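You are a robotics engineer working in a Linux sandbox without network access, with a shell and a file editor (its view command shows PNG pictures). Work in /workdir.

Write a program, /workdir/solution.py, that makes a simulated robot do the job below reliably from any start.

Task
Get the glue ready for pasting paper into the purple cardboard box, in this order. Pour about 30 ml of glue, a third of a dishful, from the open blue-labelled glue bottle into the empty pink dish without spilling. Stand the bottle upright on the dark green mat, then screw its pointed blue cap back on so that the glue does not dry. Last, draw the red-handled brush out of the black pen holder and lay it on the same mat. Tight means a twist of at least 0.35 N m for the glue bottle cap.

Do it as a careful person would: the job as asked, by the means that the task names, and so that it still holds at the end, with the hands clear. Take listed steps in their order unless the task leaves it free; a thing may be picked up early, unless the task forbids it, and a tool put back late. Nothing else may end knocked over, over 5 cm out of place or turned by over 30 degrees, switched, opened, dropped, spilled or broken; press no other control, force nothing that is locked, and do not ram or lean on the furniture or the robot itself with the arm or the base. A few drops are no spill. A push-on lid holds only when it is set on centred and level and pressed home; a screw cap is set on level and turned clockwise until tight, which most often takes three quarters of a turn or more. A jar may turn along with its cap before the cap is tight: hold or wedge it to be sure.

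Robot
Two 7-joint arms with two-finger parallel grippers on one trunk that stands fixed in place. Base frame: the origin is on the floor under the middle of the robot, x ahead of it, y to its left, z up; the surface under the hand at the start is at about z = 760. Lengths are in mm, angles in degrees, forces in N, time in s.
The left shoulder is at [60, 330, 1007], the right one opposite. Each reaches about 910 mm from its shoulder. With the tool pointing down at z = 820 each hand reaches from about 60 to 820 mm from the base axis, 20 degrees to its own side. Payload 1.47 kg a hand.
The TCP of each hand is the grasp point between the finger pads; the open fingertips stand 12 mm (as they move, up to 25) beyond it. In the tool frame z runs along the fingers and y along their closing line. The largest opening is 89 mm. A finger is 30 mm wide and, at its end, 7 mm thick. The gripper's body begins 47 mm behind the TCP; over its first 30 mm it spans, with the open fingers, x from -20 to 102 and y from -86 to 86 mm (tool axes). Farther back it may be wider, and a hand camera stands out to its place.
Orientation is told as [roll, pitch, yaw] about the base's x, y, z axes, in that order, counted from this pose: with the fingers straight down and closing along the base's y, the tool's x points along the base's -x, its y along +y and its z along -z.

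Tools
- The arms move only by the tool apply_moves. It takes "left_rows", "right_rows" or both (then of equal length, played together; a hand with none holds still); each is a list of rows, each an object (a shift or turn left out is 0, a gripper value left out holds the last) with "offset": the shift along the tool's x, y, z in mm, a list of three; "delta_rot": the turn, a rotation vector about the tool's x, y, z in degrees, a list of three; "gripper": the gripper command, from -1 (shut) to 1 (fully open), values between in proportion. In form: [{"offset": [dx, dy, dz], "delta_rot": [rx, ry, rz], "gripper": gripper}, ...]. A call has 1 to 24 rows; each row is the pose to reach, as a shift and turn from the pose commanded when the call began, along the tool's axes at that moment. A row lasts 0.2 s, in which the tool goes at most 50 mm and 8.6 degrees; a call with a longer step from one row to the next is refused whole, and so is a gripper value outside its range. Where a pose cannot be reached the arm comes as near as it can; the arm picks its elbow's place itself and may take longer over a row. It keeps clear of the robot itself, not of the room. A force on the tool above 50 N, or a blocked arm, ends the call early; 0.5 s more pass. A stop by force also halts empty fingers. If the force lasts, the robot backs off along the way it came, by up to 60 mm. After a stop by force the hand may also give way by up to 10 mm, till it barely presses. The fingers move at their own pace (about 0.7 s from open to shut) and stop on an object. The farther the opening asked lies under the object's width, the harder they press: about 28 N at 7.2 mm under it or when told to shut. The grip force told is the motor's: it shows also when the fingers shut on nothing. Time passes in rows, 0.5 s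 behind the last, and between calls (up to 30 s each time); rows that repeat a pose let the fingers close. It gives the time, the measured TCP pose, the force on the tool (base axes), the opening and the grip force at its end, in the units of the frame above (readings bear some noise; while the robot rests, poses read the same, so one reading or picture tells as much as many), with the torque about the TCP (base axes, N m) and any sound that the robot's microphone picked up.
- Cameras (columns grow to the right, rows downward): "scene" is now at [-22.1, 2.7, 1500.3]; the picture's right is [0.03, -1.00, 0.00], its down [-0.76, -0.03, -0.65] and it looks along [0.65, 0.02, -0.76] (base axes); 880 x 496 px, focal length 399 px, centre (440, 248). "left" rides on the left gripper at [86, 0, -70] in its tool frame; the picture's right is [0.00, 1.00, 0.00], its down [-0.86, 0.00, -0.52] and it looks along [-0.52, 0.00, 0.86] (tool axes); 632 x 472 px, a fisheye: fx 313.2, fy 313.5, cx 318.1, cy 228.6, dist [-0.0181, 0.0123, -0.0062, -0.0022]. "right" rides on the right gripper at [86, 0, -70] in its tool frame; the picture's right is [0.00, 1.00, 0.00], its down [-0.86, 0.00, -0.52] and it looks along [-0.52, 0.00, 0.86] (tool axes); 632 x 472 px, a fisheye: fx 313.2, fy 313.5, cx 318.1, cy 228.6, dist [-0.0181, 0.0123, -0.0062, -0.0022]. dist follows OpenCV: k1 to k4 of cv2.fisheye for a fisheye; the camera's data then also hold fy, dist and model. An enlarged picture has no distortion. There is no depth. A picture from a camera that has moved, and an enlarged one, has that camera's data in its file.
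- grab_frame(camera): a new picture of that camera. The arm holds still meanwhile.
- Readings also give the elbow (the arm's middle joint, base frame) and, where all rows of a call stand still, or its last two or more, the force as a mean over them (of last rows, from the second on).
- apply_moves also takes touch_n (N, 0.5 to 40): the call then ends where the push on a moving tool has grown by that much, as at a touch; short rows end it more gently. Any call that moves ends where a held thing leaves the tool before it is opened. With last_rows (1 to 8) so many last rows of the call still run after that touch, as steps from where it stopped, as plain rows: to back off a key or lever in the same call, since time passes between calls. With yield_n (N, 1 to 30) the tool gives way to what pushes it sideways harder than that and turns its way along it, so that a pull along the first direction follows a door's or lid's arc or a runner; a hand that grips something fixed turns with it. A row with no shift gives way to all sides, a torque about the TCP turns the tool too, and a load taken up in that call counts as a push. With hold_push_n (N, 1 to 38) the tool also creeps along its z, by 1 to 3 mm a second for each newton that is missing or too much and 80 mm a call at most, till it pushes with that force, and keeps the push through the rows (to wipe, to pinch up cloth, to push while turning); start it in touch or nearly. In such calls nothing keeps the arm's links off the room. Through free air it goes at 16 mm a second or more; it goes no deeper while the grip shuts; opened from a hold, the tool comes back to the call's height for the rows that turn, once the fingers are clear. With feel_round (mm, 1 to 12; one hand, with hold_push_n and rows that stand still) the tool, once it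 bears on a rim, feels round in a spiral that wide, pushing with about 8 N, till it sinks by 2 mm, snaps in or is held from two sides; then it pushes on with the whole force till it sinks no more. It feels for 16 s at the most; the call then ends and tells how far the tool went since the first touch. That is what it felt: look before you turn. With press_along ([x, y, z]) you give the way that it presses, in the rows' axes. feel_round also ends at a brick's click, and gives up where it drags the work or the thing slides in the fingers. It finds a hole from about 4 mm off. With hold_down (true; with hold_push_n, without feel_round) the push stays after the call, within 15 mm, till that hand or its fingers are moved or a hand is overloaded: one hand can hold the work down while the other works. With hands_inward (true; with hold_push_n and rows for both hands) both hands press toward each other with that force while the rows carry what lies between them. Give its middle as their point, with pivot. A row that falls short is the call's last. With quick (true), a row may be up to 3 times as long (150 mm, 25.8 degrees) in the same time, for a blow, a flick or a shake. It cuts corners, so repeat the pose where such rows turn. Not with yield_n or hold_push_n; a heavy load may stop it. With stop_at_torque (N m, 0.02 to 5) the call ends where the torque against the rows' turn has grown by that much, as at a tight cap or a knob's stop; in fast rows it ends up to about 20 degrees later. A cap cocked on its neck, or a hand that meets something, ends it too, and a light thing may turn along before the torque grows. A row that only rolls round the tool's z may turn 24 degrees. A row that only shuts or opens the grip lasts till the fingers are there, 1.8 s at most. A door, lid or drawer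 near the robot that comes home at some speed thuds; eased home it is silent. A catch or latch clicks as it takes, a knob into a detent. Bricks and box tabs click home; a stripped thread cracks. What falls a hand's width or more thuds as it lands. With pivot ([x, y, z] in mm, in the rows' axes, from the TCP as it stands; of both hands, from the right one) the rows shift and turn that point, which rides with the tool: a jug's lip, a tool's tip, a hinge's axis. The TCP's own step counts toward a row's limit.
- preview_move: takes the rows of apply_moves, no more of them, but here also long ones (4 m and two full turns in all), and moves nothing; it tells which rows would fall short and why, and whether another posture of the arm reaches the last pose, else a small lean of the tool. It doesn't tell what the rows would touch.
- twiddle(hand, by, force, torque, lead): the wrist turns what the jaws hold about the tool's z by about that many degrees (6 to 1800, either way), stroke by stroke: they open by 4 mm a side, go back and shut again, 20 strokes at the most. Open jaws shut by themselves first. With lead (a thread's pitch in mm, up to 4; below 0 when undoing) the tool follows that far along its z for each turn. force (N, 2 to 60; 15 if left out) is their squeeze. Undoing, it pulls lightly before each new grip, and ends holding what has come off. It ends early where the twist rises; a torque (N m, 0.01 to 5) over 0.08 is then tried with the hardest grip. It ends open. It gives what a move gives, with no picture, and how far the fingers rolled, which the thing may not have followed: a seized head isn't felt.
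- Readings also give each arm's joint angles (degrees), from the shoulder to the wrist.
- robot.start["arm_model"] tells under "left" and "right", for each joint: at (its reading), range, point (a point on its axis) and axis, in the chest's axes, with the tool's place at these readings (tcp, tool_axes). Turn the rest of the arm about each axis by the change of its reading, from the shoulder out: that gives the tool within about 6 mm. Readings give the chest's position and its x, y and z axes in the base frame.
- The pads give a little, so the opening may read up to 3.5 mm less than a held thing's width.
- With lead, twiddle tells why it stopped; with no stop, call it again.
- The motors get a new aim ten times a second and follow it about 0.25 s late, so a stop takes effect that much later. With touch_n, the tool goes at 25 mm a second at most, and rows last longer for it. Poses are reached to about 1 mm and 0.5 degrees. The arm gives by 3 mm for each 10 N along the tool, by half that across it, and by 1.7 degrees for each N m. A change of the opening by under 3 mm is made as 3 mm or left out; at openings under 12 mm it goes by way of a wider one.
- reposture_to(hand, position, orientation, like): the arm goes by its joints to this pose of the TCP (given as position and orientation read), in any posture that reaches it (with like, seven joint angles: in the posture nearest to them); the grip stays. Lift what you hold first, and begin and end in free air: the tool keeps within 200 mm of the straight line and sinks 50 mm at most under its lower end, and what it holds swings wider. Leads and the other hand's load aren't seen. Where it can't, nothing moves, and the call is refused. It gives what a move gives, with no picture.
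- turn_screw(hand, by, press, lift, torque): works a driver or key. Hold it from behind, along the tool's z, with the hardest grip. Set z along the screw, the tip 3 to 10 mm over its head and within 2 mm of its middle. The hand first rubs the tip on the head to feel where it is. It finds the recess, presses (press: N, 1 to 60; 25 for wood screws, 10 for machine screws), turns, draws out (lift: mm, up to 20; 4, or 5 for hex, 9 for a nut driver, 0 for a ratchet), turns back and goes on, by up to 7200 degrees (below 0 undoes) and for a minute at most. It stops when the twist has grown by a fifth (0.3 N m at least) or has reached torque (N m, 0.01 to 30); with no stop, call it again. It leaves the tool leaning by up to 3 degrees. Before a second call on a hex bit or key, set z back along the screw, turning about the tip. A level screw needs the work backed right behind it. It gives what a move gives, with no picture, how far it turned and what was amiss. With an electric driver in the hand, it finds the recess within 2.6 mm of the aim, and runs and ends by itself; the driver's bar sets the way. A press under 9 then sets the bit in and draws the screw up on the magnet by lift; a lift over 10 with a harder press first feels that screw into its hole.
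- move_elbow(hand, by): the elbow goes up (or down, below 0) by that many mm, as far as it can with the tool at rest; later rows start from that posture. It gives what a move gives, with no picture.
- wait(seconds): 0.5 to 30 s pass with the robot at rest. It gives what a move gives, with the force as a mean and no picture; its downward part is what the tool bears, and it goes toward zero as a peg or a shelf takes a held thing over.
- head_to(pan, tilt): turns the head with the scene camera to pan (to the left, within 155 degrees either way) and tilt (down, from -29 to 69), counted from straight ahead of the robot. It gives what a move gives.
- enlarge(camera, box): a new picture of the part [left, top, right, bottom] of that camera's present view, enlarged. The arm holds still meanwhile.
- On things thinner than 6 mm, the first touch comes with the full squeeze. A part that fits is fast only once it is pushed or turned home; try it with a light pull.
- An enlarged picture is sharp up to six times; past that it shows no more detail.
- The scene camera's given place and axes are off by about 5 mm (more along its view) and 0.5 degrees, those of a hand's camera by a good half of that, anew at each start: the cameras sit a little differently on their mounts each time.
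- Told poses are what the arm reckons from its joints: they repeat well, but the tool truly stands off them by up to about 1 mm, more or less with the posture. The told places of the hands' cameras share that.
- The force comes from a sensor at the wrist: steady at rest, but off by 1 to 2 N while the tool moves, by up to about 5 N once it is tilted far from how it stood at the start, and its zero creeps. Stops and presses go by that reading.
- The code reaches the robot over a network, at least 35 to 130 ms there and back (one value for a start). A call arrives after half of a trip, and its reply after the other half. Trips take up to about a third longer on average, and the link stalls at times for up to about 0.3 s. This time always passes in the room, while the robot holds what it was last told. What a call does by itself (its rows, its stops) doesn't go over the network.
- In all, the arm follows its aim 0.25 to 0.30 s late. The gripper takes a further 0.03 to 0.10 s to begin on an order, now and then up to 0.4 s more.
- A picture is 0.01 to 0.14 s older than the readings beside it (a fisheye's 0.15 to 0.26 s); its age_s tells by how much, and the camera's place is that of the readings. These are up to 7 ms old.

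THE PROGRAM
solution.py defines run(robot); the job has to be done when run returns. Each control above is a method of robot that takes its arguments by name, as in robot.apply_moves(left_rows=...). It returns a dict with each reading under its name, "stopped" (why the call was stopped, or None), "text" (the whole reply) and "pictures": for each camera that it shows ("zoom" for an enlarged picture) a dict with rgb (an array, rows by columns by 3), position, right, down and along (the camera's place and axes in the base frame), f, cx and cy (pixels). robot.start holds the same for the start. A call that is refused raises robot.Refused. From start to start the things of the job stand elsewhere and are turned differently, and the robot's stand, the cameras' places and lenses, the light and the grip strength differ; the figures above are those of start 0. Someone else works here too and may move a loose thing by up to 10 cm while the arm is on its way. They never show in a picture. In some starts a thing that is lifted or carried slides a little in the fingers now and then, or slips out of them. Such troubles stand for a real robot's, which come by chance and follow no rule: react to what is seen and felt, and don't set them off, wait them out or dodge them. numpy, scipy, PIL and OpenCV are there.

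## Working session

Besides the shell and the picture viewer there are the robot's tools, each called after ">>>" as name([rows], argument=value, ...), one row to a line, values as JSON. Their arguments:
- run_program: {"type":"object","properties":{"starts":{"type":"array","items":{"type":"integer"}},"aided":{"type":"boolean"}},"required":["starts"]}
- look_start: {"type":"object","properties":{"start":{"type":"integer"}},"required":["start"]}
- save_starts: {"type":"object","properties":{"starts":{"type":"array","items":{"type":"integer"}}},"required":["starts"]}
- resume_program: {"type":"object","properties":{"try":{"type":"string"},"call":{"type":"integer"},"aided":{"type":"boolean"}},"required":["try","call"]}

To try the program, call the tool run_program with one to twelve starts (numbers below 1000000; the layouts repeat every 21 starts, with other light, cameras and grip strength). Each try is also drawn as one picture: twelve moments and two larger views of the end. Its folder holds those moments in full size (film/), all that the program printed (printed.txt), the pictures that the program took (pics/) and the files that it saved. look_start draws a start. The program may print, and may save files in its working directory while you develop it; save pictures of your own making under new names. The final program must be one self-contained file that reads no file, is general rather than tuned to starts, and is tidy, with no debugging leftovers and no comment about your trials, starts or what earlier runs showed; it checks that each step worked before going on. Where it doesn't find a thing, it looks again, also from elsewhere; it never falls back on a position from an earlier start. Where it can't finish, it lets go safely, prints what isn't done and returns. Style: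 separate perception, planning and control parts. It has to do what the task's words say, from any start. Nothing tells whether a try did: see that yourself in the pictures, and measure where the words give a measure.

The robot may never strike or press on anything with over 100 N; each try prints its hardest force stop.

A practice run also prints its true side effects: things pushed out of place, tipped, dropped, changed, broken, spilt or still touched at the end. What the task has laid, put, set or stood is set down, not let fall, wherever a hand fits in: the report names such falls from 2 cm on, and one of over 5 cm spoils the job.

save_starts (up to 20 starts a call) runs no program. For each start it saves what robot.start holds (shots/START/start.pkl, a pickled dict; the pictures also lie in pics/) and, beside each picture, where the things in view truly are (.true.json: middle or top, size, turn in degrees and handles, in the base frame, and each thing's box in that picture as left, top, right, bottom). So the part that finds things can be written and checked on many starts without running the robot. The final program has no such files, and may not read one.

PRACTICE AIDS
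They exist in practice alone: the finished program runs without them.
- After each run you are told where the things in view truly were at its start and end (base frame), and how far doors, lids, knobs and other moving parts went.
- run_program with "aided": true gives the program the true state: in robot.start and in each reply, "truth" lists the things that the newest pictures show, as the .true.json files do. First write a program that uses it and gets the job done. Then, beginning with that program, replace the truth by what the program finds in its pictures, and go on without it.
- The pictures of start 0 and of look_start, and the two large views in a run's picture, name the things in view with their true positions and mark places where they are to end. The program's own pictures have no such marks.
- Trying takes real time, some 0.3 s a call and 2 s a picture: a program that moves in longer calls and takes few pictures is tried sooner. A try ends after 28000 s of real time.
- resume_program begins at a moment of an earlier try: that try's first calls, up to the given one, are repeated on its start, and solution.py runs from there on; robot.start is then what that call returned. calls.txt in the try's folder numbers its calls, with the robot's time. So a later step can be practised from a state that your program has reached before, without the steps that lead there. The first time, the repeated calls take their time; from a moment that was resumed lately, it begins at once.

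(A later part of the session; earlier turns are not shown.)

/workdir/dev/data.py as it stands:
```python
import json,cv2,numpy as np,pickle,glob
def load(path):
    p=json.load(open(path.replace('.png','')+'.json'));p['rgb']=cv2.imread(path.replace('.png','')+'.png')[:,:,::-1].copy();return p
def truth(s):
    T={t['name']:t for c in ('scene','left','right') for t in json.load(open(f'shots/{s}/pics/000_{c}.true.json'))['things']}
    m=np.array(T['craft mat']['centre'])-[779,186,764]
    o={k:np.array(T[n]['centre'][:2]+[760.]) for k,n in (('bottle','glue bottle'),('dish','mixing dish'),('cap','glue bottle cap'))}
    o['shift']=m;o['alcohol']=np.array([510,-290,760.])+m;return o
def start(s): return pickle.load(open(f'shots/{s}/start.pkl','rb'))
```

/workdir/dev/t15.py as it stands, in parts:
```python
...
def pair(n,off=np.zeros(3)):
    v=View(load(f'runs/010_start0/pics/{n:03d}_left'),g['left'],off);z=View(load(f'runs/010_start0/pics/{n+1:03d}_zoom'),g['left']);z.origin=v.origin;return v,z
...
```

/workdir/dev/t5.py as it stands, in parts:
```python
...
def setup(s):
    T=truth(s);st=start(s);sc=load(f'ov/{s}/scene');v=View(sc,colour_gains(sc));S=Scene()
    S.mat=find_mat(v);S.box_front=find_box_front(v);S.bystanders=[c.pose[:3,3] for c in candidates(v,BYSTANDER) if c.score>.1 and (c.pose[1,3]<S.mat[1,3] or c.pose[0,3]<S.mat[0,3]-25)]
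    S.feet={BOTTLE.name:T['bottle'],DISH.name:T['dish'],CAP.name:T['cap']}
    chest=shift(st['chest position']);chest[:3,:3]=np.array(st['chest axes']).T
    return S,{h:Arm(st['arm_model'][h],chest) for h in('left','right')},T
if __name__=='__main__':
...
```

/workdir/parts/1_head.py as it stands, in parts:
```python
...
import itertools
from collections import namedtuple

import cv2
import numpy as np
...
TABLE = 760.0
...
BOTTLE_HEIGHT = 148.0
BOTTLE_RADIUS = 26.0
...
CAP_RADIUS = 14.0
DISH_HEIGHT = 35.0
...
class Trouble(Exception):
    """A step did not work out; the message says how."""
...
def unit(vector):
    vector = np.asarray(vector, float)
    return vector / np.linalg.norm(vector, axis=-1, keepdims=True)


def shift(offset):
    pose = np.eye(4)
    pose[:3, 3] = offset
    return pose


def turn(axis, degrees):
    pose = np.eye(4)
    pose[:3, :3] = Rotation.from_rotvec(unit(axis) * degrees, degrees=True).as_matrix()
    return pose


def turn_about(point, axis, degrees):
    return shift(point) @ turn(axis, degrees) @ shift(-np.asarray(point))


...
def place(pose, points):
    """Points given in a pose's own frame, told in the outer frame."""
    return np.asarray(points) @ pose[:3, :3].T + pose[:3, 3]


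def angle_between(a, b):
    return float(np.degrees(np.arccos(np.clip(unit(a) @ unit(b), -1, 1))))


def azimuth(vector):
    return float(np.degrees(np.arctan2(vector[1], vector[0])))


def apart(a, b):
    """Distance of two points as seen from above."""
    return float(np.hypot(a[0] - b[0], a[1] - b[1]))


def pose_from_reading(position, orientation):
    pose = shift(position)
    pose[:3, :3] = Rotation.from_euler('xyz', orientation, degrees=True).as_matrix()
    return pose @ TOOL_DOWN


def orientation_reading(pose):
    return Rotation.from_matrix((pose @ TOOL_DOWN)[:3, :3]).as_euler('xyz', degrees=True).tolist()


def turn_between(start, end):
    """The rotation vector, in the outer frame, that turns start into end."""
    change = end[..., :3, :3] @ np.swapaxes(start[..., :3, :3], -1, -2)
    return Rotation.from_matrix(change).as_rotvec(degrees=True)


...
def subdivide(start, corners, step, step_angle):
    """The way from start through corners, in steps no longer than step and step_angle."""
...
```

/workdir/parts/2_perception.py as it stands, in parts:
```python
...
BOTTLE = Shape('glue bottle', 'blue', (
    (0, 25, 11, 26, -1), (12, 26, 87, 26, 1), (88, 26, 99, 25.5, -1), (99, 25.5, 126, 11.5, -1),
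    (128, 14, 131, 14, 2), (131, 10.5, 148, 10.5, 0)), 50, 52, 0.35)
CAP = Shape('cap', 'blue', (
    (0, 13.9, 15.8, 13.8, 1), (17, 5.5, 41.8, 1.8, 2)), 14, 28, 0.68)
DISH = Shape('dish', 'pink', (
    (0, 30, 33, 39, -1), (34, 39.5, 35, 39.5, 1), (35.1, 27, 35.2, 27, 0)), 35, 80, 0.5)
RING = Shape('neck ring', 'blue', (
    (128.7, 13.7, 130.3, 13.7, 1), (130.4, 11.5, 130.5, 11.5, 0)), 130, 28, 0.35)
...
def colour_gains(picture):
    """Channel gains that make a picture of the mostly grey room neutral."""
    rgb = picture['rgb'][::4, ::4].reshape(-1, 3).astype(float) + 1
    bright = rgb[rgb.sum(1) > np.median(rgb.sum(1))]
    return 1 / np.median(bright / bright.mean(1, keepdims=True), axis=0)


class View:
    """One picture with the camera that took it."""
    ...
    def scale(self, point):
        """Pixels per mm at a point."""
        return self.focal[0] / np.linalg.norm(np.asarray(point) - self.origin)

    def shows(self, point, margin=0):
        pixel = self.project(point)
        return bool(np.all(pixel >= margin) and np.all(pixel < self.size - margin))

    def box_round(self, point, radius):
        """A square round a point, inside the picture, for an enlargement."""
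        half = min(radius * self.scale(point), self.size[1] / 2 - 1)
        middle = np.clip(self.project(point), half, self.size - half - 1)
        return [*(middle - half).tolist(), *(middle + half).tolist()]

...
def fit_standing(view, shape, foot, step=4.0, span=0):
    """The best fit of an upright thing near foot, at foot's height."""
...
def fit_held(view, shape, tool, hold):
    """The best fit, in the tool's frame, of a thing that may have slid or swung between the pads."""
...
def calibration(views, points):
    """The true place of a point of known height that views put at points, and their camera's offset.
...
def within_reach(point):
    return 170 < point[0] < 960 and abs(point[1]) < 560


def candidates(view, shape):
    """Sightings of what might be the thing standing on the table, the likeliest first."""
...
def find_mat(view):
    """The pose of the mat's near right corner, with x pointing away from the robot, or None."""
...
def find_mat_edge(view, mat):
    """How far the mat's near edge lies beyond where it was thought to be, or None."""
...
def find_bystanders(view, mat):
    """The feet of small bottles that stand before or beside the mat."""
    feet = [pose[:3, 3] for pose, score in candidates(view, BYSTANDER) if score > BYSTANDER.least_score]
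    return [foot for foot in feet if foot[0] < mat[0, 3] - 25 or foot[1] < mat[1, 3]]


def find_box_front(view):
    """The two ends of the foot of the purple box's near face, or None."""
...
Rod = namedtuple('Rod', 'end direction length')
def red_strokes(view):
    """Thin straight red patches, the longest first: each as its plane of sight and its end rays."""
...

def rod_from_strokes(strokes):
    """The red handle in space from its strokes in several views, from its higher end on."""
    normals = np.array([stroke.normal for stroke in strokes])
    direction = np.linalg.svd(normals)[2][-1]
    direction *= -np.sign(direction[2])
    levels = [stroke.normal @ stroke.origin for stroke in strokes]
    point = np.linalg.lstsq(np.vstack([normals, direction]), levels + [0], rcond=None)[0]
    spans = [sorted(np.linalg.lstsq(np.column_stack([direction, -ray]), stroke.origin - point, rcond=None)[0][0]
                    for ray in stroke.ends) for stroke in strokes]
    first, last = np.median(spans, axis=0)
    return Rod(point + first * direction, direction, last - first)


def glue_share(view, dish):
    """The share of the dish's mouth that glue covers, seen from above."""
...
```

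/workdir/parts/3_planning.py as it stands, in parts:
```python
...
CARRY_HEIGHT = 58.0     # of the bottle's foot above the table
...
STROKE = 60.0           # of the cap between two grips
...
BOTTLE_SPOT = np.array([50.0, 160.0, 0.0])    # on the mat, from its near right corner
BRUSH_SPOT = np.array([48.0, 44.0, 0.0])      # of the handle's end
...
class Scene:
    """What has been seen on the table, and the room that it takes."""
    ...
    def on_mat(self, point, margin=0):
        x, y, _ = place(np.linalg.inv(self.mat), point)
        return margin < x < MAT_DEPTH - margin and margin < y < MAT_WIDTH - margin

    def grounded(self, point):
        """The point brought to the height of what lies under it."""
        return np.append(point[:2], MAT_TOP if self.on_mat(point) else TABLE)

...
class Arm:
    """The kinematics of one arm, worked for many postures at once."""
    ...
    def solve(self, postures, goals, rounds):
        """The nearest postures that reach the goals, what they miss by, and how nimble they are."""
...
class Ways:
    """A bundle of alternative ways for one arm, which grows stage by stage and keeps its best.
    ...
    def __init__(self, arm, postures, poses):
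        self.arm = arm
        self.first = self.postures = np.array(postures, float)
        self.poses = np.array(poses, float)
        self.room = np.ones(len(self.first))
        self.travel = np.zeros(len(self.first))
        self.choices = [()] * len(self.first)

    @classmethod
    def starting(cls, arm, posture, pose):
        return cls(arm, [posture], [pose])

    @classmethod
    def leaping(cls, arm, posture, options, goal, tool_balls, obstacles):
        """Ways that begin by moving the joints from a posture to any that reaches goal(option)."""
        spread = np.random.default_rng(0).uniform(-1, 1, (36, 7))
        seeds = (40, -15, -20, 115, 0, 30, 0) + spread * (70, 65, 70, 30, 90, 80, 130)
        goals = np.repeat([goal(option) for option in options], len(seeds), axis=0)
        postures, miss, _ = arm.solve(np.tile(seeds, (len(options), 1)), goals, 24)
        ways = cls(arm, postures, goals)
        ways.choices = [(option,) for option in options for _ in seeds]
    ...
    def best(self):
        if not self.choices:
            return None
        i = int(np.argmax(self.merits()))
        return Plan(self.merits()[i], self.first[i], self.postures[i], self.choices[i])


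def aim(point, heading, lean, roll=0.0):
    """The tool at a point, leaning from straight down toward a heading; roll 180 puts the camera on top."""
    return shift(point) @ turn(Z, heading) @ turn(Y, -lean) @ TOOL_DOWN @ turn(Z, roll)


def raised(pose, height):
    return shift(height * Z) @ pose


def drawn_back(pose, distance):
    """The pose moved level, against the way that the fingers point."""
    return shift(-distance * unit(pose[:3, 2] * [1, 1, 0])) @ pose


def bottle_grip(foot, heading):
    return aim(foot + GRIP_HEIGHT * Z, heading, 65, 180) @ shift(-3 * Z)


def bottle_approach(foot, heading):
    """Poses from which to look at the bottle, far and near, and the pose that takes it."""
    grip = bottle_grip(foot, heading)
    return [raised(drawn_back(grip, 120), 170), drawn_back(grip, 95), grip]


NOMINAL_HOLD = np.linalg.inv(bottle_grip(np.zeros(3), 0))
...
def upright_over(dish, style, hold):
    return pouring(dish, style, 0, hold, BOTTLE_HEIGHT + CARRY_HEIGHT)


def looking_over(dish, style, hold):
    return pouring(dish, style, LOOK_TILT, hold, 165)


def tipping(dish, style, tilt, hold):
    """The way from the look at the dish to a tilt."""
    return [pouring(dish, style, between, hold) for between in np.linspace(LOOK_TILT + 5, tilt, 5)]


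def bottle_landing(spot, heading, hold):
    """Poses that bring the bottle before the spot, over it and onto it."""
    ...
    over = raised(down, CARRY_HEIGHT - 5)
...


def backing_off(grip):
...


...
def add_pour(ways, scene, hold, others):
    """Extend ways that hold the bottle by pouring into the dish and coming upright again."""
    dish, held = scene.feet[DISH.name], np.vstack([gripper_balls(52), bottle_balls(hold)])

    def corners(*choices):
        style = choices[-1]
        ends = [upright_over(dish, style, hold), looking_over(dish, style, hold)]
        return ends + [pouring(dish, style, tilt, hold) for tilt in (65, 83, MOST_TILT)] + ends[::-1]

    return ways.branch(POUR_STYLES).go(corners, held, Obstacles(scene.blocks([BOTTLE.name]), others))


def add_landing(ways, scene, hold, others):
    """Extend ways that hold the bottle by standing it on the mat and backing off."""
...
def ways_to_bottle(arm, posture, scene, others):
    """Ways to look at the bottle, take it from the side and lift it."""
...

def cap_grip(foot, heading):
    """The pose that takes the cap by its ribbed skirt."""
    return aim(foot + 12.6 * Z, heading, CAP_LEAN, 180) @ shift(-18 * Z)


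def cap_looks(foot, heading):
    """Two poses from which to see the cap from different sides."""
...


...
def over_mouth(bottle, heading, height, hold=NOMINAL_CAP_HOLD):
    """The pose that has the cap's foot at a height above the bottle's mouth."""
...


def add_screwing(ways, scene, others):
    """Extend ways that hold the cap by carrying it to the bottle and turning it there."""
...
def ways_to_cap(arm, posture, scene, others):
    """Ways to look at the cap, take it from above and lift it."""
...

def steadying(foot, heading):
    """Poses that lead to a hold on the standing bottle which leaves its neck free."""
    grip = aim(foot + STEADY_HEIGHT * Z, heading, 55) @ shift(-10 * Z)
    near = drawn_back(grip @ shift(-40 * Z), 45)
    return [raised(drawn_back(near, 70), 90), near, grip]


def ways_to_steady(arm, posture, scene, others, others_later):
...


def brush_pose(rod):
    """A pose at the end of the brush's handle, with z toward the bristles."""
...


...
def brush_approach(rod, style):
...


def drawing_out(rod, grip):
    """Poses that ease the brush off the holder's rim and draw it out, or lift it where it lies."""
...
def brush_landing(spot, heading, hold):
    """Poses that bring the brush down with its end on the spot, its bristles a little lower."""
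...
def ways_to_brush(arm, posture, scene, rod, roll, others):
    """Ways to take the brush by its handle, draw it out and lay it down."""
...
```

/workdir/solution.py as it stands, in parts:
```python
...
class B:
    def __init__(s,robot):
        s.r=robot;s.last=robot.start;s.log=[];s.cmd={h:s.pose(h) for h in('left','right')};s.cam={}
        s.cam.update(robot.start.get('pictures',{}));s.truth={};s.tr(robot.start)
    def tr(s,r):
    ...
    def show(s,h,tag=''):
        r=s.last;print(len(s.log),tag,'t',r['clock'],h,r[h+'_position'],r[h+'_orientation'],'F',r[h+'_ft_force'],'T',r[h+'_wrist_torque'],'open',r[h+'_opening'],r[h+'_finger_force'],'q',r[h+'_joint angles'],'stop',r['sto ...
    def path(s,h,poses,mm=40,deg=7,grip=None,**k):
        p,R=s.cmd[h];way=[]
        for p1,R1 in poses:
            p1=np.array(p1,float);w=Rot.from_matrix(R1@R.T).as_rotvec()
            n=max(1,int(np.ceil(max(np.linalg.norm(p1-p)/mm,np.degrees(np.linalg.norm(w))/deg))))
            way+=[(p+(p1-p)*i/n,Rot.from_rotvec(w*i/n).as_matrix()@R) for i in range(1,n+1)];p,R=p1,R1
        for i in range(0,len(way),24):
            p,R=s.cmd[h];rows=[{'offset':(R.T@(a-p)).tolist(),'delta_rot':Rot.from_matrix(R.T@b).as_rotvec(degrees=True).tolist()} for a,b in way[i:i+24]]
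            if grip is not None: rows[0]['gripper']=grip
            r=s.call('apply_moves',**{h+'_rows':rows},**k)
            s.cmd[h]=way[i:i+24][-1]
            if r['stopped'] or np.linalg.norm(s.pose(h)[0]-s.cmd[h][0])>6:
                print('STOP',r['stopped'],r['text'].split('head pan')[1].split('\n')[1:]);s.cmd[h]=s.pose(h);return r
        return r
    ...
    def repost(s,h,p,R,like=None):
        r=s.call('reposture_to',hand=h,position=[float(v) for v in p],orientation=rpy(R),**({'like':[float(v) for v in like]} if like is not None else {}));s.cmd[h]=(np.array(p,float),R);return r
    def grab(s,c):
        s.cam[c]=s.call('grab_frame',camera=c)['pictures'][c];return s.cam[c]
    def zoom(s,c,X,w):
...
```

View /workdir/view/a.png

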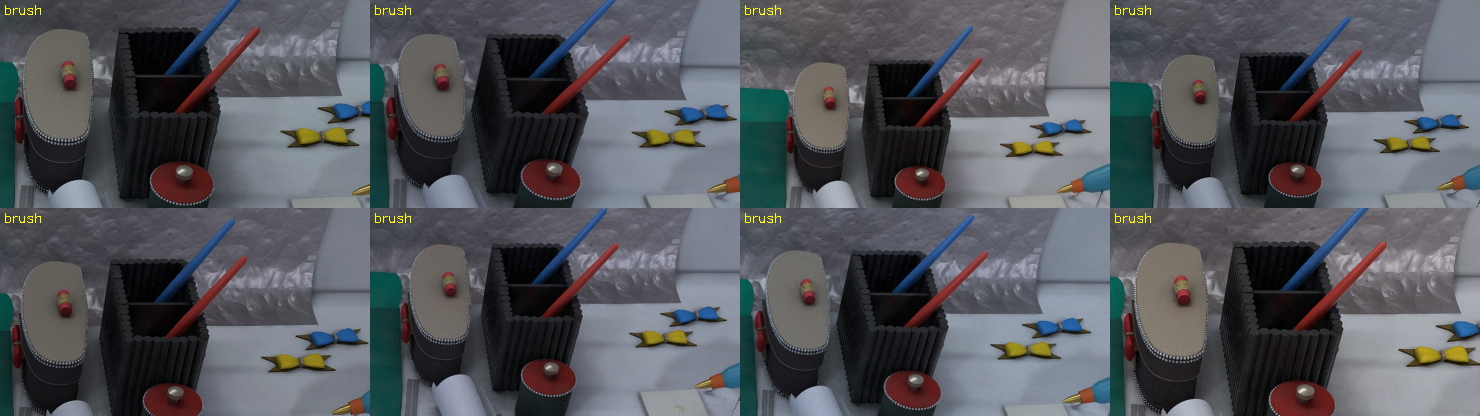

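```bash
cd /workdir; cat > parts/4_control.py <<'E'


# ========================================================================= control

Pace = namedtuple('Pace', 'step angle')    # of one row
BRISK, CAREFUL, FEELING = Pace(40, 8), Pace(22, 5), Pace(1.5, 1)
ROWS_PER_CALL = 20
ATTEMPTS = 6
PARKING_POSTURE = (52, -63, -38, 120, -36, 113, -163)
LOOKOUT_POSTURE = (62, -27, -24, 120, -11, 85, -138)
TIGHT = 0.35    # N m


class Rig:
    """The robot and its latest readings."""

    def __init__(self, robot):
        self.robot = robot
        self.readings = dict(robot.start)

    def call(self, control, **arguments):
        try:
            reply = getattr(self.robot, control)(**arguments)
        except self.robot.Refused as refusal:
            raise Trouble(f'{control} was refused: {refusal}') from None
        self.readings.update(reply)
        return reply


class Camera:
    def __init__(self, rig, name):
        self.rig, self.name = rig, name
        self.gains = colour_gains(rig.robot.start['pictures'][name])
        self.offset = np.zeros(3)

    def view(self):
        self.rig.call('wait', seconds=0.5)
        return View(self.rig.call('grab_frame', camera=self.name)['pictures'][self.name], self.gains, self.offset)

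    def closer(self, view, point, radius):
        """The surroundings of a point in the present view, enlarged if they are small in it."""
        if radius * view.scale(point) > view.size[1] / 3:
            return view
        reply = self.rig.call('enlarge', camera=self.name, box=view.box_round(point, radius))
        close = View(reply['pictures']['zoom'], self.gains)
        close.origin = view.origin
        return close

    def find(self, view, shape, scene, near=None):
        """The foot of a thing that stands in the present view, or None."""
        feet = [pose[:3, 3] for pose, score in candidates(view, shape) if score > shape.least_score / 3]
        for foot in [foot for foot in feet if near is None or apart(foot, near) < 150][:3]:
            close = self.closer(view, foot + shape.middle * Z, 1.8 * shape.size)
            pose, score = fit_standing(close, shape, scene.grounded(foot))
            if score > shape.least_score:
                return pose[:3, 3]
        return None


class Hand:
    """One arm with its gripper and its camera."""

    def __init__(self, rig, name):
        self.rig, self.name = rig, name
        self.side = 1 if name == 'left' else -1
        chest = shift(rig.readings['chest position'])
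        chest[:3, :3] = np.array(rig.readings['chest axes']).T
        self.arm = Arm(rig.readings['arm_model'][name], chest)
        self.camera = Camera(rig, name)

    def reading(self, name):
        return np.array(self.rig.readings[f'{self.name}_{name}'], float)

    @property
    def pose(self):
        return pose_from_reading(self.reading('position'), self.reading('orientation'))

    @property
    def posture(self):
        return self.reading('joint angles')

    @property
    def opening(self):
        return float(self.reading('opening'))

    def body(self):
        return self.arm.body(self.posture, self.opening)

    def ways(self):
        return Ways(self.arm, [self.posture], [self.pose])

    def rest(self, seconds):
        self.rig.call('wait', seconds=seconds)

    def play(self, rows, **options):
        return self.rig.call('apply_moves', **{f'{self.name}_rows': rows}, **options)['stopped']

    def move(self, corners, pace=BRISK, **stop):
        """Go through the poses; true if the touch or twist named in stop ended the move."""
        poses = subdivide(self.pose, corners, *pace)
        for first in range(0, len(poses), ROWS_PER_CALL):
            part = poses[first:first + ROWS_PER_CALL]
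            steps = np.linalg.inv(self.pose) @ part
            stopped = self.play([{'offset': step[:3, 3].tolist(), 'delta_rot': turn_between(np.eye(4), step).tolist()}
                                 for step in steps], **stop)
            if stopped and stop and 'asked' in stopped:
                return True
            if stopped:
                raise Trouble(stopped)
            if np.linalg.norm((self.pose - part[-1])[:3, 3]) > 10:
                raise Trouble(f'the {self.name} hand fell short of its goal')
        return False

    def settle(self, pose):
        """Go to a pose, and make up for what a long move leaves over."""
        self.move([pose], CAREFUL)
        if np.linalg.norm((self.pose - pose)[:3, 3]) > 0.5:
            self.move([pose], CAREFUL)

    def feel_down(self, depth, force=3):
        """Sink until something is touched; false if nothing was within the depth."""
        return self.move([raised(self.pose, -depth)], FEELING, touch_n=force)

    def leap(self, pose, posture):
        reply = self.rig.call('reposture_to', hand=self.name, position=pose[:3, 3].tolist(),
                              orientation=orientation_reading(pose), like=[float(angle) for angle in posture])
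        if reply['stopped']:
            raise Trouble(reply['stopped'])

    def open_to(self, opening):
        self.play([{'gripper': min(1.0, opening / 44.4 - 1)}])

    def shut_on(self, name, width):
        self.play([{'gripper': -1.0}])
        if abs(self.opening - width) > 4:
            raise Trouble(f'the fingers missed the {name}')

    def park(self):
        parking = aim((300, 480 * self.side, 1120), 0, 0)
        if apart(self.pose[:3, 3], parking[:3, 3]) > 20:
            self.leap(parking, PARKING_POSTURE)

    def let_go(self):
        """Set down whatever is still between the pads, and draw the hand back."""
        if self.reading('finger_force') > 5 and self.opening > 2:
            self.feel_down(self.pose[2, 3] - TABLE)
        self.open_to(self.opening + 25)
        if self.pose[2, 3] < TABLE + 300:
            back = self.pose @ shift(-80 * Z)
            self.move([back, shift([-40, 0, max(0, TABLE + 270 - back[2, 3])]) @ back], CAREFUL)


class Load:
    """A thing between a hand's pads; a marker on it tells the hand's camera how far it slides."""

    def __init__(self, hand, name, marker, hold):
        self.hand, self.name, self.marker, self.hold = hand, name, marker, hold
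        self.width = hand.opening
        self.seen = self._see(hold)

    def in_hand(self):
        return abs(self.hand.opening - self.width) < 3

    def _see(self, near):
        camera, tool = self.hand.camera, self.hand.pose
        view = camera.closer(camera.view(), place(tool @ near, self.marker.middle * Z), 1.4 * self.marker.size)
        seen, score = fit_held(view, self.marker, tool, near)
        if score < self.marker.least_score * 0.7 or not self.in_hand():
            raise Trouble(f'the {self.name} has slipped')
        return seen

    def check(self):
        """The thing's present pose in the tool's frame."""
        seen = self._see(self.seen)
        self.hold, self.seen = seen @ np.linalg.inv(self.seen) @ self.hold, seen
        return self.hold


def best_of(plans, purpose):
    """The key and plan of highest merit among plans that may be None."""
    found = [(key, plan) for key, plan in plans if plan is not None]
    if not found:
        raise Trouble(f'no clear way to {purpose}')
    return max(found, key=lambda pair: pair[1].merit)


class Job:
    """The steps of the job; each can be tried anew from a fresh look at the table."""

    def __init__(self, robot):
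        self.rig = Rig(robot)
        self.head = Camera(self.rig, 'scene')
        self.hands = [Hand(self.rig, 'left'), Hand(self.rig, 'right')]
        self.scene = Scene()
        self.poured = 0.0

    def other(self, hand):
        return self.hands[hand is self.hands[0]]

    def persist(self, step):
        """Try a step until it has worked; true if it has."""
        for _ in range(ATTEMPTS):
            try:
                step()
                return True
            except Trouble as trouble:
                print(f'Trouble: {trouble}')
                self.clear_hands()
        return False

    def clear_hands(self):
        for hand in sorted(self.hands, key=lambda hand: -hand.pose[2, 3]):
            for action in (hand.let_go, hand.park):
                try:
                    action()
                except Trouble as trouble:
                    print(f'Trouble while letting go: {trouble}')

    # ---------------------------------------------------------------- looking round

    def lookouts(self):
        """Cameras that have been brought to one place after another from which the table shows."""
        for hand in self.hands:
            hand.park()
        for pan, tilt in ((0, 52), (25, 58), (-25, 58)):
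            self.rig.call('head_to', pan=pan, tilt=tilt)
            yield self.head
        for hand in self.hands:
            hand.leap(aim((400, 150 * hand.side, 1090), 0, 0), LOOKOUT_POSTURE)
            try:
                yield hand.camera
            finally:
                hand.park()

    def survey(self, needed, also=()):
        """Find the mat and the things on the table anew, from more places while a needed one is missing."""
        scene = self.scene = Scene()
        with closing(self.lookouts()) as cameras:
            for camera in cameras:
                view = camera.view()
                if scene.mat is None:
                    scene.mat = find_mat(view)
                    if scene.mat is None:
                        continue
                    scene.box_front = find_box_front(view)
                    scene.bystanders = find_bystanders(view, scene.mat)
                for shape in (*needed, *also):
                    if shape.name not in scene.feet and (foot := camera.find(view, shape, scene)) is not None:
                        scene.feet[shape.name] = foot
                missing = [shape.name for shape in needed if shape.name not in scene.feet]
                if not missing:
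                    return
        raise Trouble('cannot find the ' + ('mat' if scene.mat is None else ' and the '.join(missing)))

    def confirm(self, hand, shape, leeway=35):
        """Find a thing with the hand's camera; it must be near where it was last seen."""
        expected, view = self.scene.feet[shape.name], hand.camera.view()
        foot = hand.camera.find(view, shape, self.scene, expected)
        if foot is None or apart(foot, expected) > leeway:
            raise Trouble(f'the {shape.name} is no longer where it was seen')
        self.scene.feet[shape.name] = foot
        return view, foot

    # ------------------------------------------------------------------- the bottle

    def pour_and_stand(self):
        to_pour = self.poured < ENOUGH
        self.survey([BOTTLE, DISH] if to_pour else [BOTTLE], also=[DISH, CAP])
        hand, plan = best_of(((hand, plan_bottle(hand.arm, hand.posture, self.scene, self.other(hand).body(), to_pour))
                              for hand in self.hands), 'handle the bottle')
        bottle, weight = self.take_bottle(hand, plan)
        try:
            if to_pour:
                self.pour(hand, bottle, weight)
        finally:
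            if bottle.in_hand():
                self.stand_bottle(hand, bottle)
        self.survey([BOTTLE])
        if not self.scene.on_mat(self.scene.feet[BOTTLE.name]):
            raise Trouble('the bottle is not on the mat')

    def take_bottle(self, hand, plan):
        """Take the bottle from the side and lift it; gives it as a load, and its weight."""
        heading = plan.choices[0]
        hand.open_to(89)
        hand.leap(bottle_approach(self.scene.feet[BOTTLE.name], heading)[0], plan.first)
        _, foot = self.confirm(hand, BOTTLE)
        hand.move([bottle_approach(foot, heading)[1]])
        _, foot = self.confirm(hand, BOTTLE, 15)
        hand.move([bottle_grip(foot, heading)], CAREFUL)
        hand.rest(2)
        unloaded = hand.reading('ft_force')[2]
        hand.shut_on(BOTTLE.name, 2 * BOTTLE_RADIUS - 1)
        bottle = Load(hand, BOTTLE.name, RING, gripped(hand.pose, shift(foot) @ turn(Z, heading)))
        hand.move([raised(hand.pose, CARRY_HEIGHT)], CAREFUL)
        hand.rest(2)
        weight = unloaded - hand.reading('ft_force')[2]
        bottle.check()
        return bottle, weight

    def look_into_dish(self, hand, bottle):
        """Bring the bottle over the dish, wherever that now stands; gives the style of the pour."""
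        for _ in range(3):
            hold, dish = bottle.check(), self.scene.feet[DISH.name]
            ways = add_pour(hand.ways(), self.scene, hold, self.other(hand).body())
            _, plan = best_of([(hand, add_landing(ways, self.scene, hold, self.other(hand).body()).best())], 'pour')
            style = plan.choices[0]
            hand.move([upright_over(dish, style, hold), looking_over(dish, style, hold)], CAREFUL)
            try:
                self.confirm(hand, DISH)
                return style
            except Trouble:
                hand.move([upright_over(dish, style, hold)], CAREFUL)
                raise

    def pour(self, hand, bottle, weight):
        """Pour in portions, with a look into the dish after each."""
        style = self.look_into_dish(hand, bottle)
        dosing = Dosing(weight)
        try:
            for _ in range(12):
                hold = bottle.check()
                view, dish = self.confirm(hand, DISH)
                self.poured = glue_in_dish(hand.camera.closer(view, dish + DISH_HEIGHT * Z, 60), dish)
                if self.poured >= ENOUGH:
                    return
                way = tipping(dish, style, dosing.next_tilt(self.poured), hold)
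                hand.move(way, CAREFUL)
                hand.rest(POUR_SECONDS)
                hand.move(way[-2::-1], CAREFUL)
                hand.rest(3)
                hand.move([looking_over(dish, style, hold)], CAREFUL)
                hand.rest(4)
            raise Trouble('too little glue comes out')
        finally:
            if bottle.in_hand():
                dish = self.scene.feet[DISH.name]
                hand.move([looking_over(dish, style, bottle.hold), upright_over(dish, style, bottle.hold)], CAREFUL)

    def stand_bottle(self, hand, bottle):
        hold = bottle.check()
        ways = add_landing(hand.ways(), self.scene, hold, self.other(hand).body())
        _, plan = best_of([(hand, ways.best())], 'the mat')
        heading = plan.choices[0]
        hand.move(bottle_landing(place(self.scene.mat, BOTTLE_SPOT), heading, hold)[:1], CAREFUL)
        edge = find_mat_edge(hand.camera.view(), self.scene.mat)
        spot = place(self.scene.mat, BOTTLE_SPOT + (edge or 0) * X)
        hand.move(bottle_landing(spot, heading, hold)[1:2], CAREFUL)
        hand.move([raised(bottle_landing(spot, heading, bottle.check())[2], 12)], CAREFUL)
        if not hand.feel_down(24):
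            raise Trouble('the bottle did not meet the mat')
        hand.open_to(89)
        hand.move(backing_off(hand.pose), CAREFUL)

    # ---------------------------------------------------------------------- the cap

    def screw_cap(self):
        self.survey([BOTTLE, CAP], also=[DISH])
        if not self.scene.on_mat(self.scene.feet[BOTTLE.name]):
            self.pour_and_stand()
            self.survey([BOTTLE, CAP], also=[DISH])
        hand, plan = best_of(((hand, plan_cap(hand.arm, hand.posture, self.scene, self.other(hand).body()))
                              for hand in self.hands), 'handle the cap')
        heading = plan.choices[1]
        cap = self.take_cap(hand, plan)
        hand.move([over_mouth(self.scene.feet[BOTTLE.name], heading, 50, cap.hold)])
        self.find_neck(hand)
        helper = self.steady_bottle(hand, heading)
        self.seat_cap(hand, cap, heading)
        self.tighten(hand, cap, heading)
        hand.move([raised(hand.pose, 75)], CAREFUL)
        helper.open_to(76)
        near = drawn_back(helper.pose @ shift(-40 * Z), 45)
        helper.move([near, raised(drawn_back(near, 70), 90)], CAREFUL)
        helper.park()
        hand.move([shift([-120, 0, 40]) @ hand.pose])

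    def take_cap(self, hand, plan):
        """Take the cap, learning from several looks at it where the hand's camera truly sits."""
        heading, feet = plan.choices[0], self.scene.feet
        hand.open_to(60)
        hand.leap(raised(cap_grip(feet[CAP.name], heading), 200), plan.first)
        _, foot = self.confirm(hand, CAP)
        sightings = []
        for pose in cap_looks(foot, heading):
            hand.move([pose])
            view, foot = self.confirm(hand, CAP, 15)
            sightings.append((view, foot + CAP.middle * Z))
        middle, hand.camera.offset = calibration(*zip(*sightings))
        feet[CAP.name] = middle - CAP.middle * Z
        hand.move([raised(cap_grip(feet[CAP.name], heading), 55)])
        _, foot = self.confirm(hand, CAP, 8)
        hand.move([raised(cap_grip(foot, heading), 15)], CAREFUL)
        hand.settle(cap_grip(foot, heading))
        hand.shut_on(CAP.name, 2 * CAP_RADIUS - 1)
        cap = Load(hand, CAP.name, CAP, gripped(hand.pose, shift(foot) @ turn(Z, heading)))
        hand.move([raised(hand.pose, 200)], CAREFUL)
        cap.check()
        del feet[CAP.name]
        return cap

    def find_neck(self, hand):
        """Where the bottle stands, told from its neck ring under the hand."""
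        foot, camera = self.scene.feet[BOTTLE.name], hand.camera
        view = camera.closer(camera.view(), foot + RING.middle * Z, 45)
        pose, score = fit_standing(view, RING, foot, 3, 9)
        if score < RING.least_score:
            raise Trouble('the bottle is no longer where it was seen')
        self.scene.feet[BOTTLE.name] = pose[:3, 3]
        return pose[:3, 3]

    def steady_bottle(self, hand, heading):
        """Have the free hand hold the bottle while the other screws; gives that free hand."""
        helper, foot = self.other(hand), self.scene.feet[BOTTLE.name]
        turning = screwing_body(hand.arm, hand.posture, foot, heading)
        ways = ways_to_steady(helper.arm, helper.posture, self.scene, hand.body(), turning)
        _, plan = best_of([(helper, ways.best())], 'hold the bottle')
        helper.open_to(76)
        helper.leap(steadying(foot, plan.choices[0])[0], plan.first)
        helper.move([steadying(foot, plan.choices[0])[1]], CAREFUL)
        foot = self.find_neck(hand)
        helper.settle(steadying(foot, plan.choices[0])[2])
        helper.shut_on(BOTTLE.name, 2 * BOTTLE_RADIUS - 1)
        return helper

    def seat_cap(self, hand, cap, heading):
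        """Set the cap level on the neck, where it sinks to the thread."""
        hand.settle(over_mouth(self.find_neck(hand), heading + STROKE / 2, 45, cap.check()))
        foot, hold = self.find_neck(hand), cap.check()
        hand.move([over_mouth(foot, heading + STROKE / 2, 12, hold)], CAREFUL)
        hand.settle(over_mouth(foot, heading + STROKE / 2, 6, hold))

        def depth():
            return foot[2] + BOTTLE_HEIGHT - (hand.pose @ hold)[2, 3]

        hand.feel_down(24)
        if depth() < 7:
            hand.play([{}] * 3, hold_push_n=8, feel_round=4, press_along=(-hand.pose[2, :3]).tolist())
        if not 7 <= depth() < 16:
            raise Trouble('the cap does not sit on the neck')

    def tighten(self, hand, cap, heading):
        """Turn the cap clockwise, stroke by stroke, until it resists with more than the tight twist."""
        axis = (hand.pose @ cap.hold)[:3, 3]
        for _ in range(16):
            start = hand.pose
            arc = [shift(-angle / 120 * Z) @ turn_about(axis, Z, -angle) @ start for angle in np.arange(4, STROKE + 1, 4)]
            resisted = hand.move(arc, CAREFUL, stop_at_torque=TIGHT + 0.2)
            hand.rest(1)
            loaded = hand.reading('wrist_torque')[2]
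            hand.open_to(2 * CAP_RADIUS + 10)
            hand.rest(1)
            if resisted and hand.reading('wrist_torque')[2] - loaded > TIGHT + 0.07:
                return
            end = hand.pose
            back = (heading + STROKE / 2 - azimuth((end @ cap.hold)[:, 0]) + 180) % 360 - 180
            hand.move([turn_about(axis, Z, angle) @ end for angle in np.linspace(0, back, 9)[1:]])
            hand.shut_on(CAP.name, 2 * CAP_RADIUS - 1)
        raise Trouble('the cap does not get tight')

    # -------------------------------------------------------------------- the brush

    def lay_brush(self):
        self.survey([BOTTLE], also=[DISH])
        rod = self.spot_brush()
        hand, plan = best_of(((hand, ways_to_brush(hand.arm, hand.posture, self.scene, rod, roll,
                                                   self.other(hand).body()).best())
                              for hand in self.hands for roll in (0, 180)), 'handle the brush')
        style, heading = plan.choices
        hand.open_to(40)
        hand.leap(brush_approach(rod, style)[0], plan.first)
        rod = self.measure_brush(hand, rod, brush_approach(rod, style)[0])
        rod = self.measure_brush(hand, rod, brush_approach(rod, style)[1])
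        hand.move(brush_approach(rod, style)[1:], CAREFUL)
        hand.camera.view()
        hand.shut_on('brush', 7)
        hand.camera.view()
        hold = np.linalg.inv(hand.pose) @ brush_pose(rod)
        hand.move(drawing_out(rod, hand.pose), CAREFUL)
        hand.camera.view()
        way = brush_landing(place(self.scene.mat, BRUSH_SPOT), heading, hold)
        hand.move(way[:1], CAREFUL)
        hand.camera.view()
        self.head.view()
        hand.move(way[1:3], CAREFUL)
        hand.camera.view()
        hand.feel_down(30)
        hand.camera.view()
        hand.open_to(28)
        hand.move([raised(hand.pose, 70), way[0]], CAREFUL)

    def spot_brush(self):
        view = self.head.view()
        for stroke in red_strokes(view):
            rod = rod_in_holder(stroke)
            if within_reach(rod.end) and 60 < rod.length < 140:
                return rod
        raise Trouble('cannot find the brush')

    def measure_brush(self, hand, rod, pose):
        """The brush's handle as seen from both sides of a pose."""
        strokes = []
        for side in (-28, 28):
            hand.move([pose @ shift(side * Y)])
            strokes.append(stroke_near(hand.camera.view(), rod))
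        if None in strokes:
            raise Trouble('the brush is no longer where it was seen')
        return rod_from_strokes(strokes)


def run(robot):
    job = Job(robot)
    steps = [('pour the glue and stand the bottle on the mat', job.pour_and_stand),
             ('screw the cap on', job.screw_cap),
             ('lay the brush on the mat', job.lay_brush)]
    for number, (_, step) in enumerate(steps):
        if not job.persist(step):
            print('Not done: ' + '; '.join(name for name, _ in steps[number:]))
            return
    job.clear_hands()
    print('All steps are done.')
E
python3 - <<'E'
p='/workdir/parts/1_head.py';s=open(p).read()
s=s.replace("from collections import namedtuple\n","from collections import namedtuple\nfrom contextlib import closing\n");open(p,'w').write(s)
p='/workdir/parts/2_perception.py';s=open(p).read()
s=s.replace('''def rod_from_strokes(strokes):''','''def stroke_near(view, rod):
    """The longest stroke that runs about where a rod is expected, or None."""
    middle = rod.end + rod.length / 2 * rod.direction
    for stroke in red_strokes(view):
        if (angle_between(stroke.ends.sum(0), middle - view.origin) < 20
                and abs(stroke.normal @ rod.direction) < 0.5):
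            return stroke
    return None


def rod_in_holder(stroke):
    """The red handle from one view, supposing that the brush stands in the pen holder."""
    upper, lower = sorted(stroke.ends, key=lambda ray: -ray[2])
    end, entry = (stroke.origin + (TABLE + height - stroke.origin[2]) / ray[2] * ray
                  for ray, height in ((upper, 177), (lower, 95)))
    return Rod(end, unit(entry - end), np.linalg.norm(entry - end))


def rod_from_strokes(strokes):''')
s+='''

def glue_in_dish(view, dish):
    """The glue in the dish in ml."""
    share = glue_share(view, dish)
    if share is None:
        raise Trouble('cannot see into the dish')
    return float(np.interp(share, (0.01, 0.55, 0.7), (0, 27, 55)))
'''
open(p,'w').write(s)
p='/workdir/parts/3_planning.py';s=open(p).read()
s=s.replace('''    @classmethod
    def starting(cls, arm, posture, pose):
        return cls(arm, [posture], [pose])

''','')
s=s.replace('''def bottle_grip(foot, heading):''','''def gripped(tool, pose):
    """The pose in the tool's frame of a thing that the pads have pushed to their middle."""
    hold = np.linalg.inv(tool) @ pose
    return shift(-hold[1, 3] * Y) @ hold


def bottle_grip(foot, heading):''')
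s=s.replace('''def cap_grip(foot, heading):''','''def plan_bottle(arm, posture, scene, others, to_pour):
    ways = ways_to_bottle(arm, posture, scene, others)
    if to_pour:
        add_pour(ways, scene, NOMINAL_HOLD, others)
    return add_landing(ways, scene, NOMINAL_HOLD, others).best()


WANTED = 30.0
ENOUGH = 27.0
POUR_SECONDS = 5.0


class Dosing:
    def __init__(self, weight):
        self.tilt = 82 - (weight - 1.5) * 93 / 9 + 1
        self.last = 0

    def next_tilt(self, poured):
        self.tilt += 2
        return self.tilt


def cap_grip(foot, heading):''')
s=s.replace('''def steadying(foot, heading):''','''def plan_cap(arm, posture, scene, others):
    return add_screwing(ways_to_cap(arm, posture, scene, others), scene, others).best()


def screwing_body(arm, posture, bottle, heading):
    """The balls that an arm over the bottle takes up in the course of a stroke."""
    goals = np.array([over_mouth(bottle, heading + angle, -13) for angle in (-STROKE / 2, 0, STROKE / 2)])
    postures, _, _ = arm.solve(np.tile(posture, (len(goals), 1)), goals, 10)
    return np.vstack([arm.body(posture, 38) for posture in postures])


def steadying(foot, heading):''')
open(p,'w').write(s)
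E
cat > dev/tail.py <<'E'


# ---- dev logging
import pickle, time as _time, traceback
np.set_printoptions(precision=1, suppress=True, linewidth=220)
_LOG = []
_TR = {}
_KEY = {'glue bottle': 'B', 'mixing dish': 'D', 'glue bottle cap': 'C', 'glue brush': 'R'}
def _say(*a): print(f'[{len(_LOG)}]', *a, flush=True)
class _Proxy:
    def __init__(s, r): s._r = r; s.start = r.start; s.Refused = r.Refused; s._note(r.start)
    def _note(s, r):
        for t in r.get('truth') or []:
            if t['name'] in _KEY: _TR[_KEY[t['name']]] = t
    def __getattr__(s, n):
        def f(**k):
            r = getattr(s._r, n)(**k); s._note(r)
            _LOG.append((n, k, {a: b for a, b in r.items() if a != 'pictures'}))
            if r.get('stopped') and 'asked' not in r['stopped']: _say('STOP', r['stopped'][:150])
            for line in r.get('text', '').split('\n'):
                if any(w in line for w in ('sound', 'hear', 'microphone', 'felt', 'first touch')): _say('TEXT', line[:200])
            return r
        return f
def _tru(k):
    t = _TR.get(k); return t and (t['centre'], t['tilt'])
def _wrap(owner, name, show):
    g = globals(); f = getattr(owner, name) if owner else g[name]
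    def w(*a, **k):
        t = _time.time(); r = f(*a, **k); m = show(r, *a)
        if m is not None: _say(name, m, '(%.0fs)' % (_time.time() - t) if _time.time() - t > 20 else '')
        return r
    setattr(owner, name, w) if owner else g.__setitem__(name, w)
_K2 = {'glue bottle': 'B', 'dish': 'D', 'cap': 'C'}
def _hold(h): return f'{h[:3,3]} lean {np.degrees(np.arctan2(h[0,2],-h[2,2])):.1f}'
_wrap(Camera, 'find', lambda r, c, v, sh, *a: f'{c.name} {sh.name} {r} true {_tru(_K2[sh.name])}')
_wrap(None, 'best_of', lambda r, p, why: f'{why}: {getattr(r[0],"name","")} merit {r[1].merit:.2f} {r[1].choices} {r[1].first.round()}')
_wrap(None, 'fit_held', lambda r, v, sh, *a: f'{sh.name} {_hold(r.pose)} score {r.score:.2f}')
_wrap(None, 'glue_share', lambda r, *a: f'{r}')
_wrap(None, 'find_mat_edge', lambda r, v, m: f'{r} mat {m[:2,3]}')
_wrap(None, 'calibration', lambda r, v, p: f'{r} from {p}')
_wrap(None, 'rod_from_strokes', lambda r, s: f'{r.end} {r.direction*100} {r.length:.0f} true {_tru("R")}')
_wrap(Job, 'spot_brush', lambda r, j: f'{r.end} {r.direction*100} {r.length:.0f}')
_wrap(Job, 'take_bottle', lambda r, *a: f'weight {r[1]:.2f}')
_wrap(Job, 'find_neck', lambda r, *a: f'{r} true {_tru("B")}')
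_wrap(Dosing, 'next_tilt', lambda r, d, p: f'poured {p:.1f} -> {r:.1f}')
_wrap(Hand, 'feel_down', lambda r, h, *a: f'{r} {h.pose[:3,3]} F {h.reading("ft_force")}')
_wrap(Hand, 'shut_on', lambda r, h, n, w: f'{n} {h.opening} {h.pose[:3,3]} F {h.reading("ft_force")} {_tru("C") if n=="cap" else ""}')
_wrap(Job, 'tighten', lambda r, j, h, *a: f'{[x[2][h.name+"_wrist_torque"][2] for x in _LOG[-4:]]} {_tru("C")}')
_run = run
def run(robot):
    try:
        _run(_Proxy(robot))
    except Exception:
        traceback.print_exc(); print(traceback.format_exc())
    pickle.dump(_LOG, open('log.pkl', 'wb'))
E
cat > dev/mk.sh <<'E'
#!/bin/bash
# mk.sh            -> clean program;  mk.sh dev [extra files] -> with logging tail
cd /workdir
if [ "$1" = dev ]; then shift; cat parts/[1234]*.py dev/tail.py "$@" > solution.py; else cat parts/[1234]*.py > solution.py; fi
python3 -m py_compile solution.py && wc -l solution.py
E
chmod +x dev/mk.sh; dev/mk.sh dev
cat > dev/t16.py <<'E'
import sys,time;sys.path.insert(0,'dev')
from data import *
exec(''.join(open(f).read() for f in sorted(glob.glob('parts/[123]*.py'))))
np.set_printoptions(precision=0,suppress=True,linewidth=200)
for s in range(21):
    T=truth(s);sc=load(f'ov/{s}/scene');g=colour_gains(sc);o=f'{s} '
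    for n in('scene','brush'):
        v=View(load(f'ov/{s}/{n}'),g)
        for k in red_strokes(v)[:3]:
            r=rod_in_holder(k)
            if within_reach(r.end): o+=f'{n} {r.end-T["shift"]-[816,-256.5,936.7]} {r.direction*100} {r.length:.0f} | '
    print(o)
E
python3 dev/t16.py
```

```text
1509 solution.py
0 scene [-2. -3.  0.] [-13.  59. -80.] 103 | brush [ 4. -7.  0.] [-21.  61. -76.] 107 | 
1 brush [11. -5.  0.] [-22.  62. -76.] 108 | 
2 scene [-0.  4.  0.] [-11.  59. -80.] 103 | scene [-102.  245.    0.] [ 51. -16. -84.] 97 | brush [5. 0. 0.] [-21.  63. -75.] 110 | brush [-101.  242.    0.] [ 72. -13. -68.] 120 | 
3 scene [-8.  1.  0.] [-10.  60. -79.] 104 | brush [-0. -5.  0.] [-20.  63. -75.] 110 | brush [-226.  -46.    0.] [ 69. -36. -63.] 130 | 
4 scene [-38.  31.   0.] [ 19.  42. -89.] 92 | brush [-4.  8.  0.] [-21.  61. -77.] 107 | 
5 brush [ 8. -2.  0.] [-20.  61. -77.] 107 | 
6 scene [-25.  -0.   0.] [-14.  60. -79.] 104 | brush [-18.  -5.   0.] [-22.  61. -76.] 108 | 
7 brush [-30.   2.   0.] [-19.  60. -78.] 105 | 
8 brush [-12.  10.   0.] [-19.  61. -77.] 106 | 
9 scene [-26.   1.   0.] [ -7.  56. -83.] 99 | brush [-17.  -5.   0.] [-19.  60. -78.] 106 | 
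10 brush [ 9. -6.  0.] [-21.  62. -75.] 109 | 
11 scene [-21.  17.   0.] [ -9.  59. -80.] 102 | brush [-16.  13.   0.] [-17.  61. -77.] 106 | brush [-235.  -39.    0.] [ 69. -31. -65.] 126 | 
12 scene [-6.  6.  0.] [-14.  60. -79.] 104 | brush [1. 2. 0.] [-21.  61. -76.] 108 | 
13 scene [-35.  14.   0.] [ -9.  58. -81.] 101 | brush [-28.  10.   0.] [-18.  60. -78.] 105 | 
14 brush [12. -8.  0.] [-22.  63. -75.] 110 | 
15 scene [-0.  2.  0.] [-10.  59. -80.] 102 | brush [ 8. -3.  0.] [-20.  62. -76.] 108 | 
16 scene [-1.  3.  0.] [-12.  59. -80.] 102 | brush [ 6. -1.  0.] [-22.  60. -77.] 107 | brush [-229.  -64.    0.] [ 73. -27. -63.] 131 | 
17 scene [-3.  6.  0.] [ -9.  59. -81.] 102 | brush [ 6. -0.  0.] [-21.  61. -76.] 108 | 
18 scene [-20.  14.   0.] [ -7.  58. -81.] 101 | brush [-11.   7.   0.] [-19.  63. -75.] 109 | 
19 scene [-20.  12.   0.] [ -3.  56. -83.] 99 | brush [-10.   5.   0.] [-18.  62. -77.] 107 | 
20 scene [-17.  -9.   0.] [-11.  58. -80.] 102 | brush [-10. -14.   0.] [-20.  62. -76.] 108 | 
```

```bash
cd /workdir; wc -l parts/*; python3 - <<'E'
p='/workdir/parts/2_perception.py';s=open(p).read()
s=s.replace("(lower, 95)","(lower, 72)");open(p,'w').write(s)
p='/workdir/parts/4_control.py';s=open(p).read()
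s=s.replace('''        view = self.head.view()
        for stroke in red_strokes(view):''','''        view = self.head.closer(self.head.view(), place(self.scene.mat, (190, -200, 120)), 170)
        for stroke in red_strokes(view):''');open(p,'w').write(s)
E
python3 dev/t16.py | cut -c1-150 | head -5; dev/mk.sh dev
```

```text
  122 parts/1_head.py
  330 parts/2_perception.py
  481 parts/3_planning.py
  521 parts/4_control.py
 1454 total
0 scene [-2. -3.  0.] [ 14.  45. -88.] 119 | brush [ 4. -7.  0.] [  6.  49. -87.] 120 | 
1 brush [11. -5.  0.] [  5.  49. -87.] 121 | 
2 scene [-0.  4.  0.] [ 16.  43. -89.] 118 | scene [-102.  245.    0.] [ 59. -15. -79.] 133 | brush [5. 0. 0.] [  5.  49. -87.] 121 | brush [-101.  24
3 scene [-8.  1.  0.] [ 16.  44. -89.] 119 | brush [-0. -5.  0.] [  6.  49. -87.] 121 | brush [-226.  -46.    0.] [ 68. -38. -63.] 167 | 
4 scene [-38.  31.   0.] [ 39.  27. -88.] 120 | brush [-4.  8.  0.] [  5.  48. -87.] 120 | 
1509 solution.py
```

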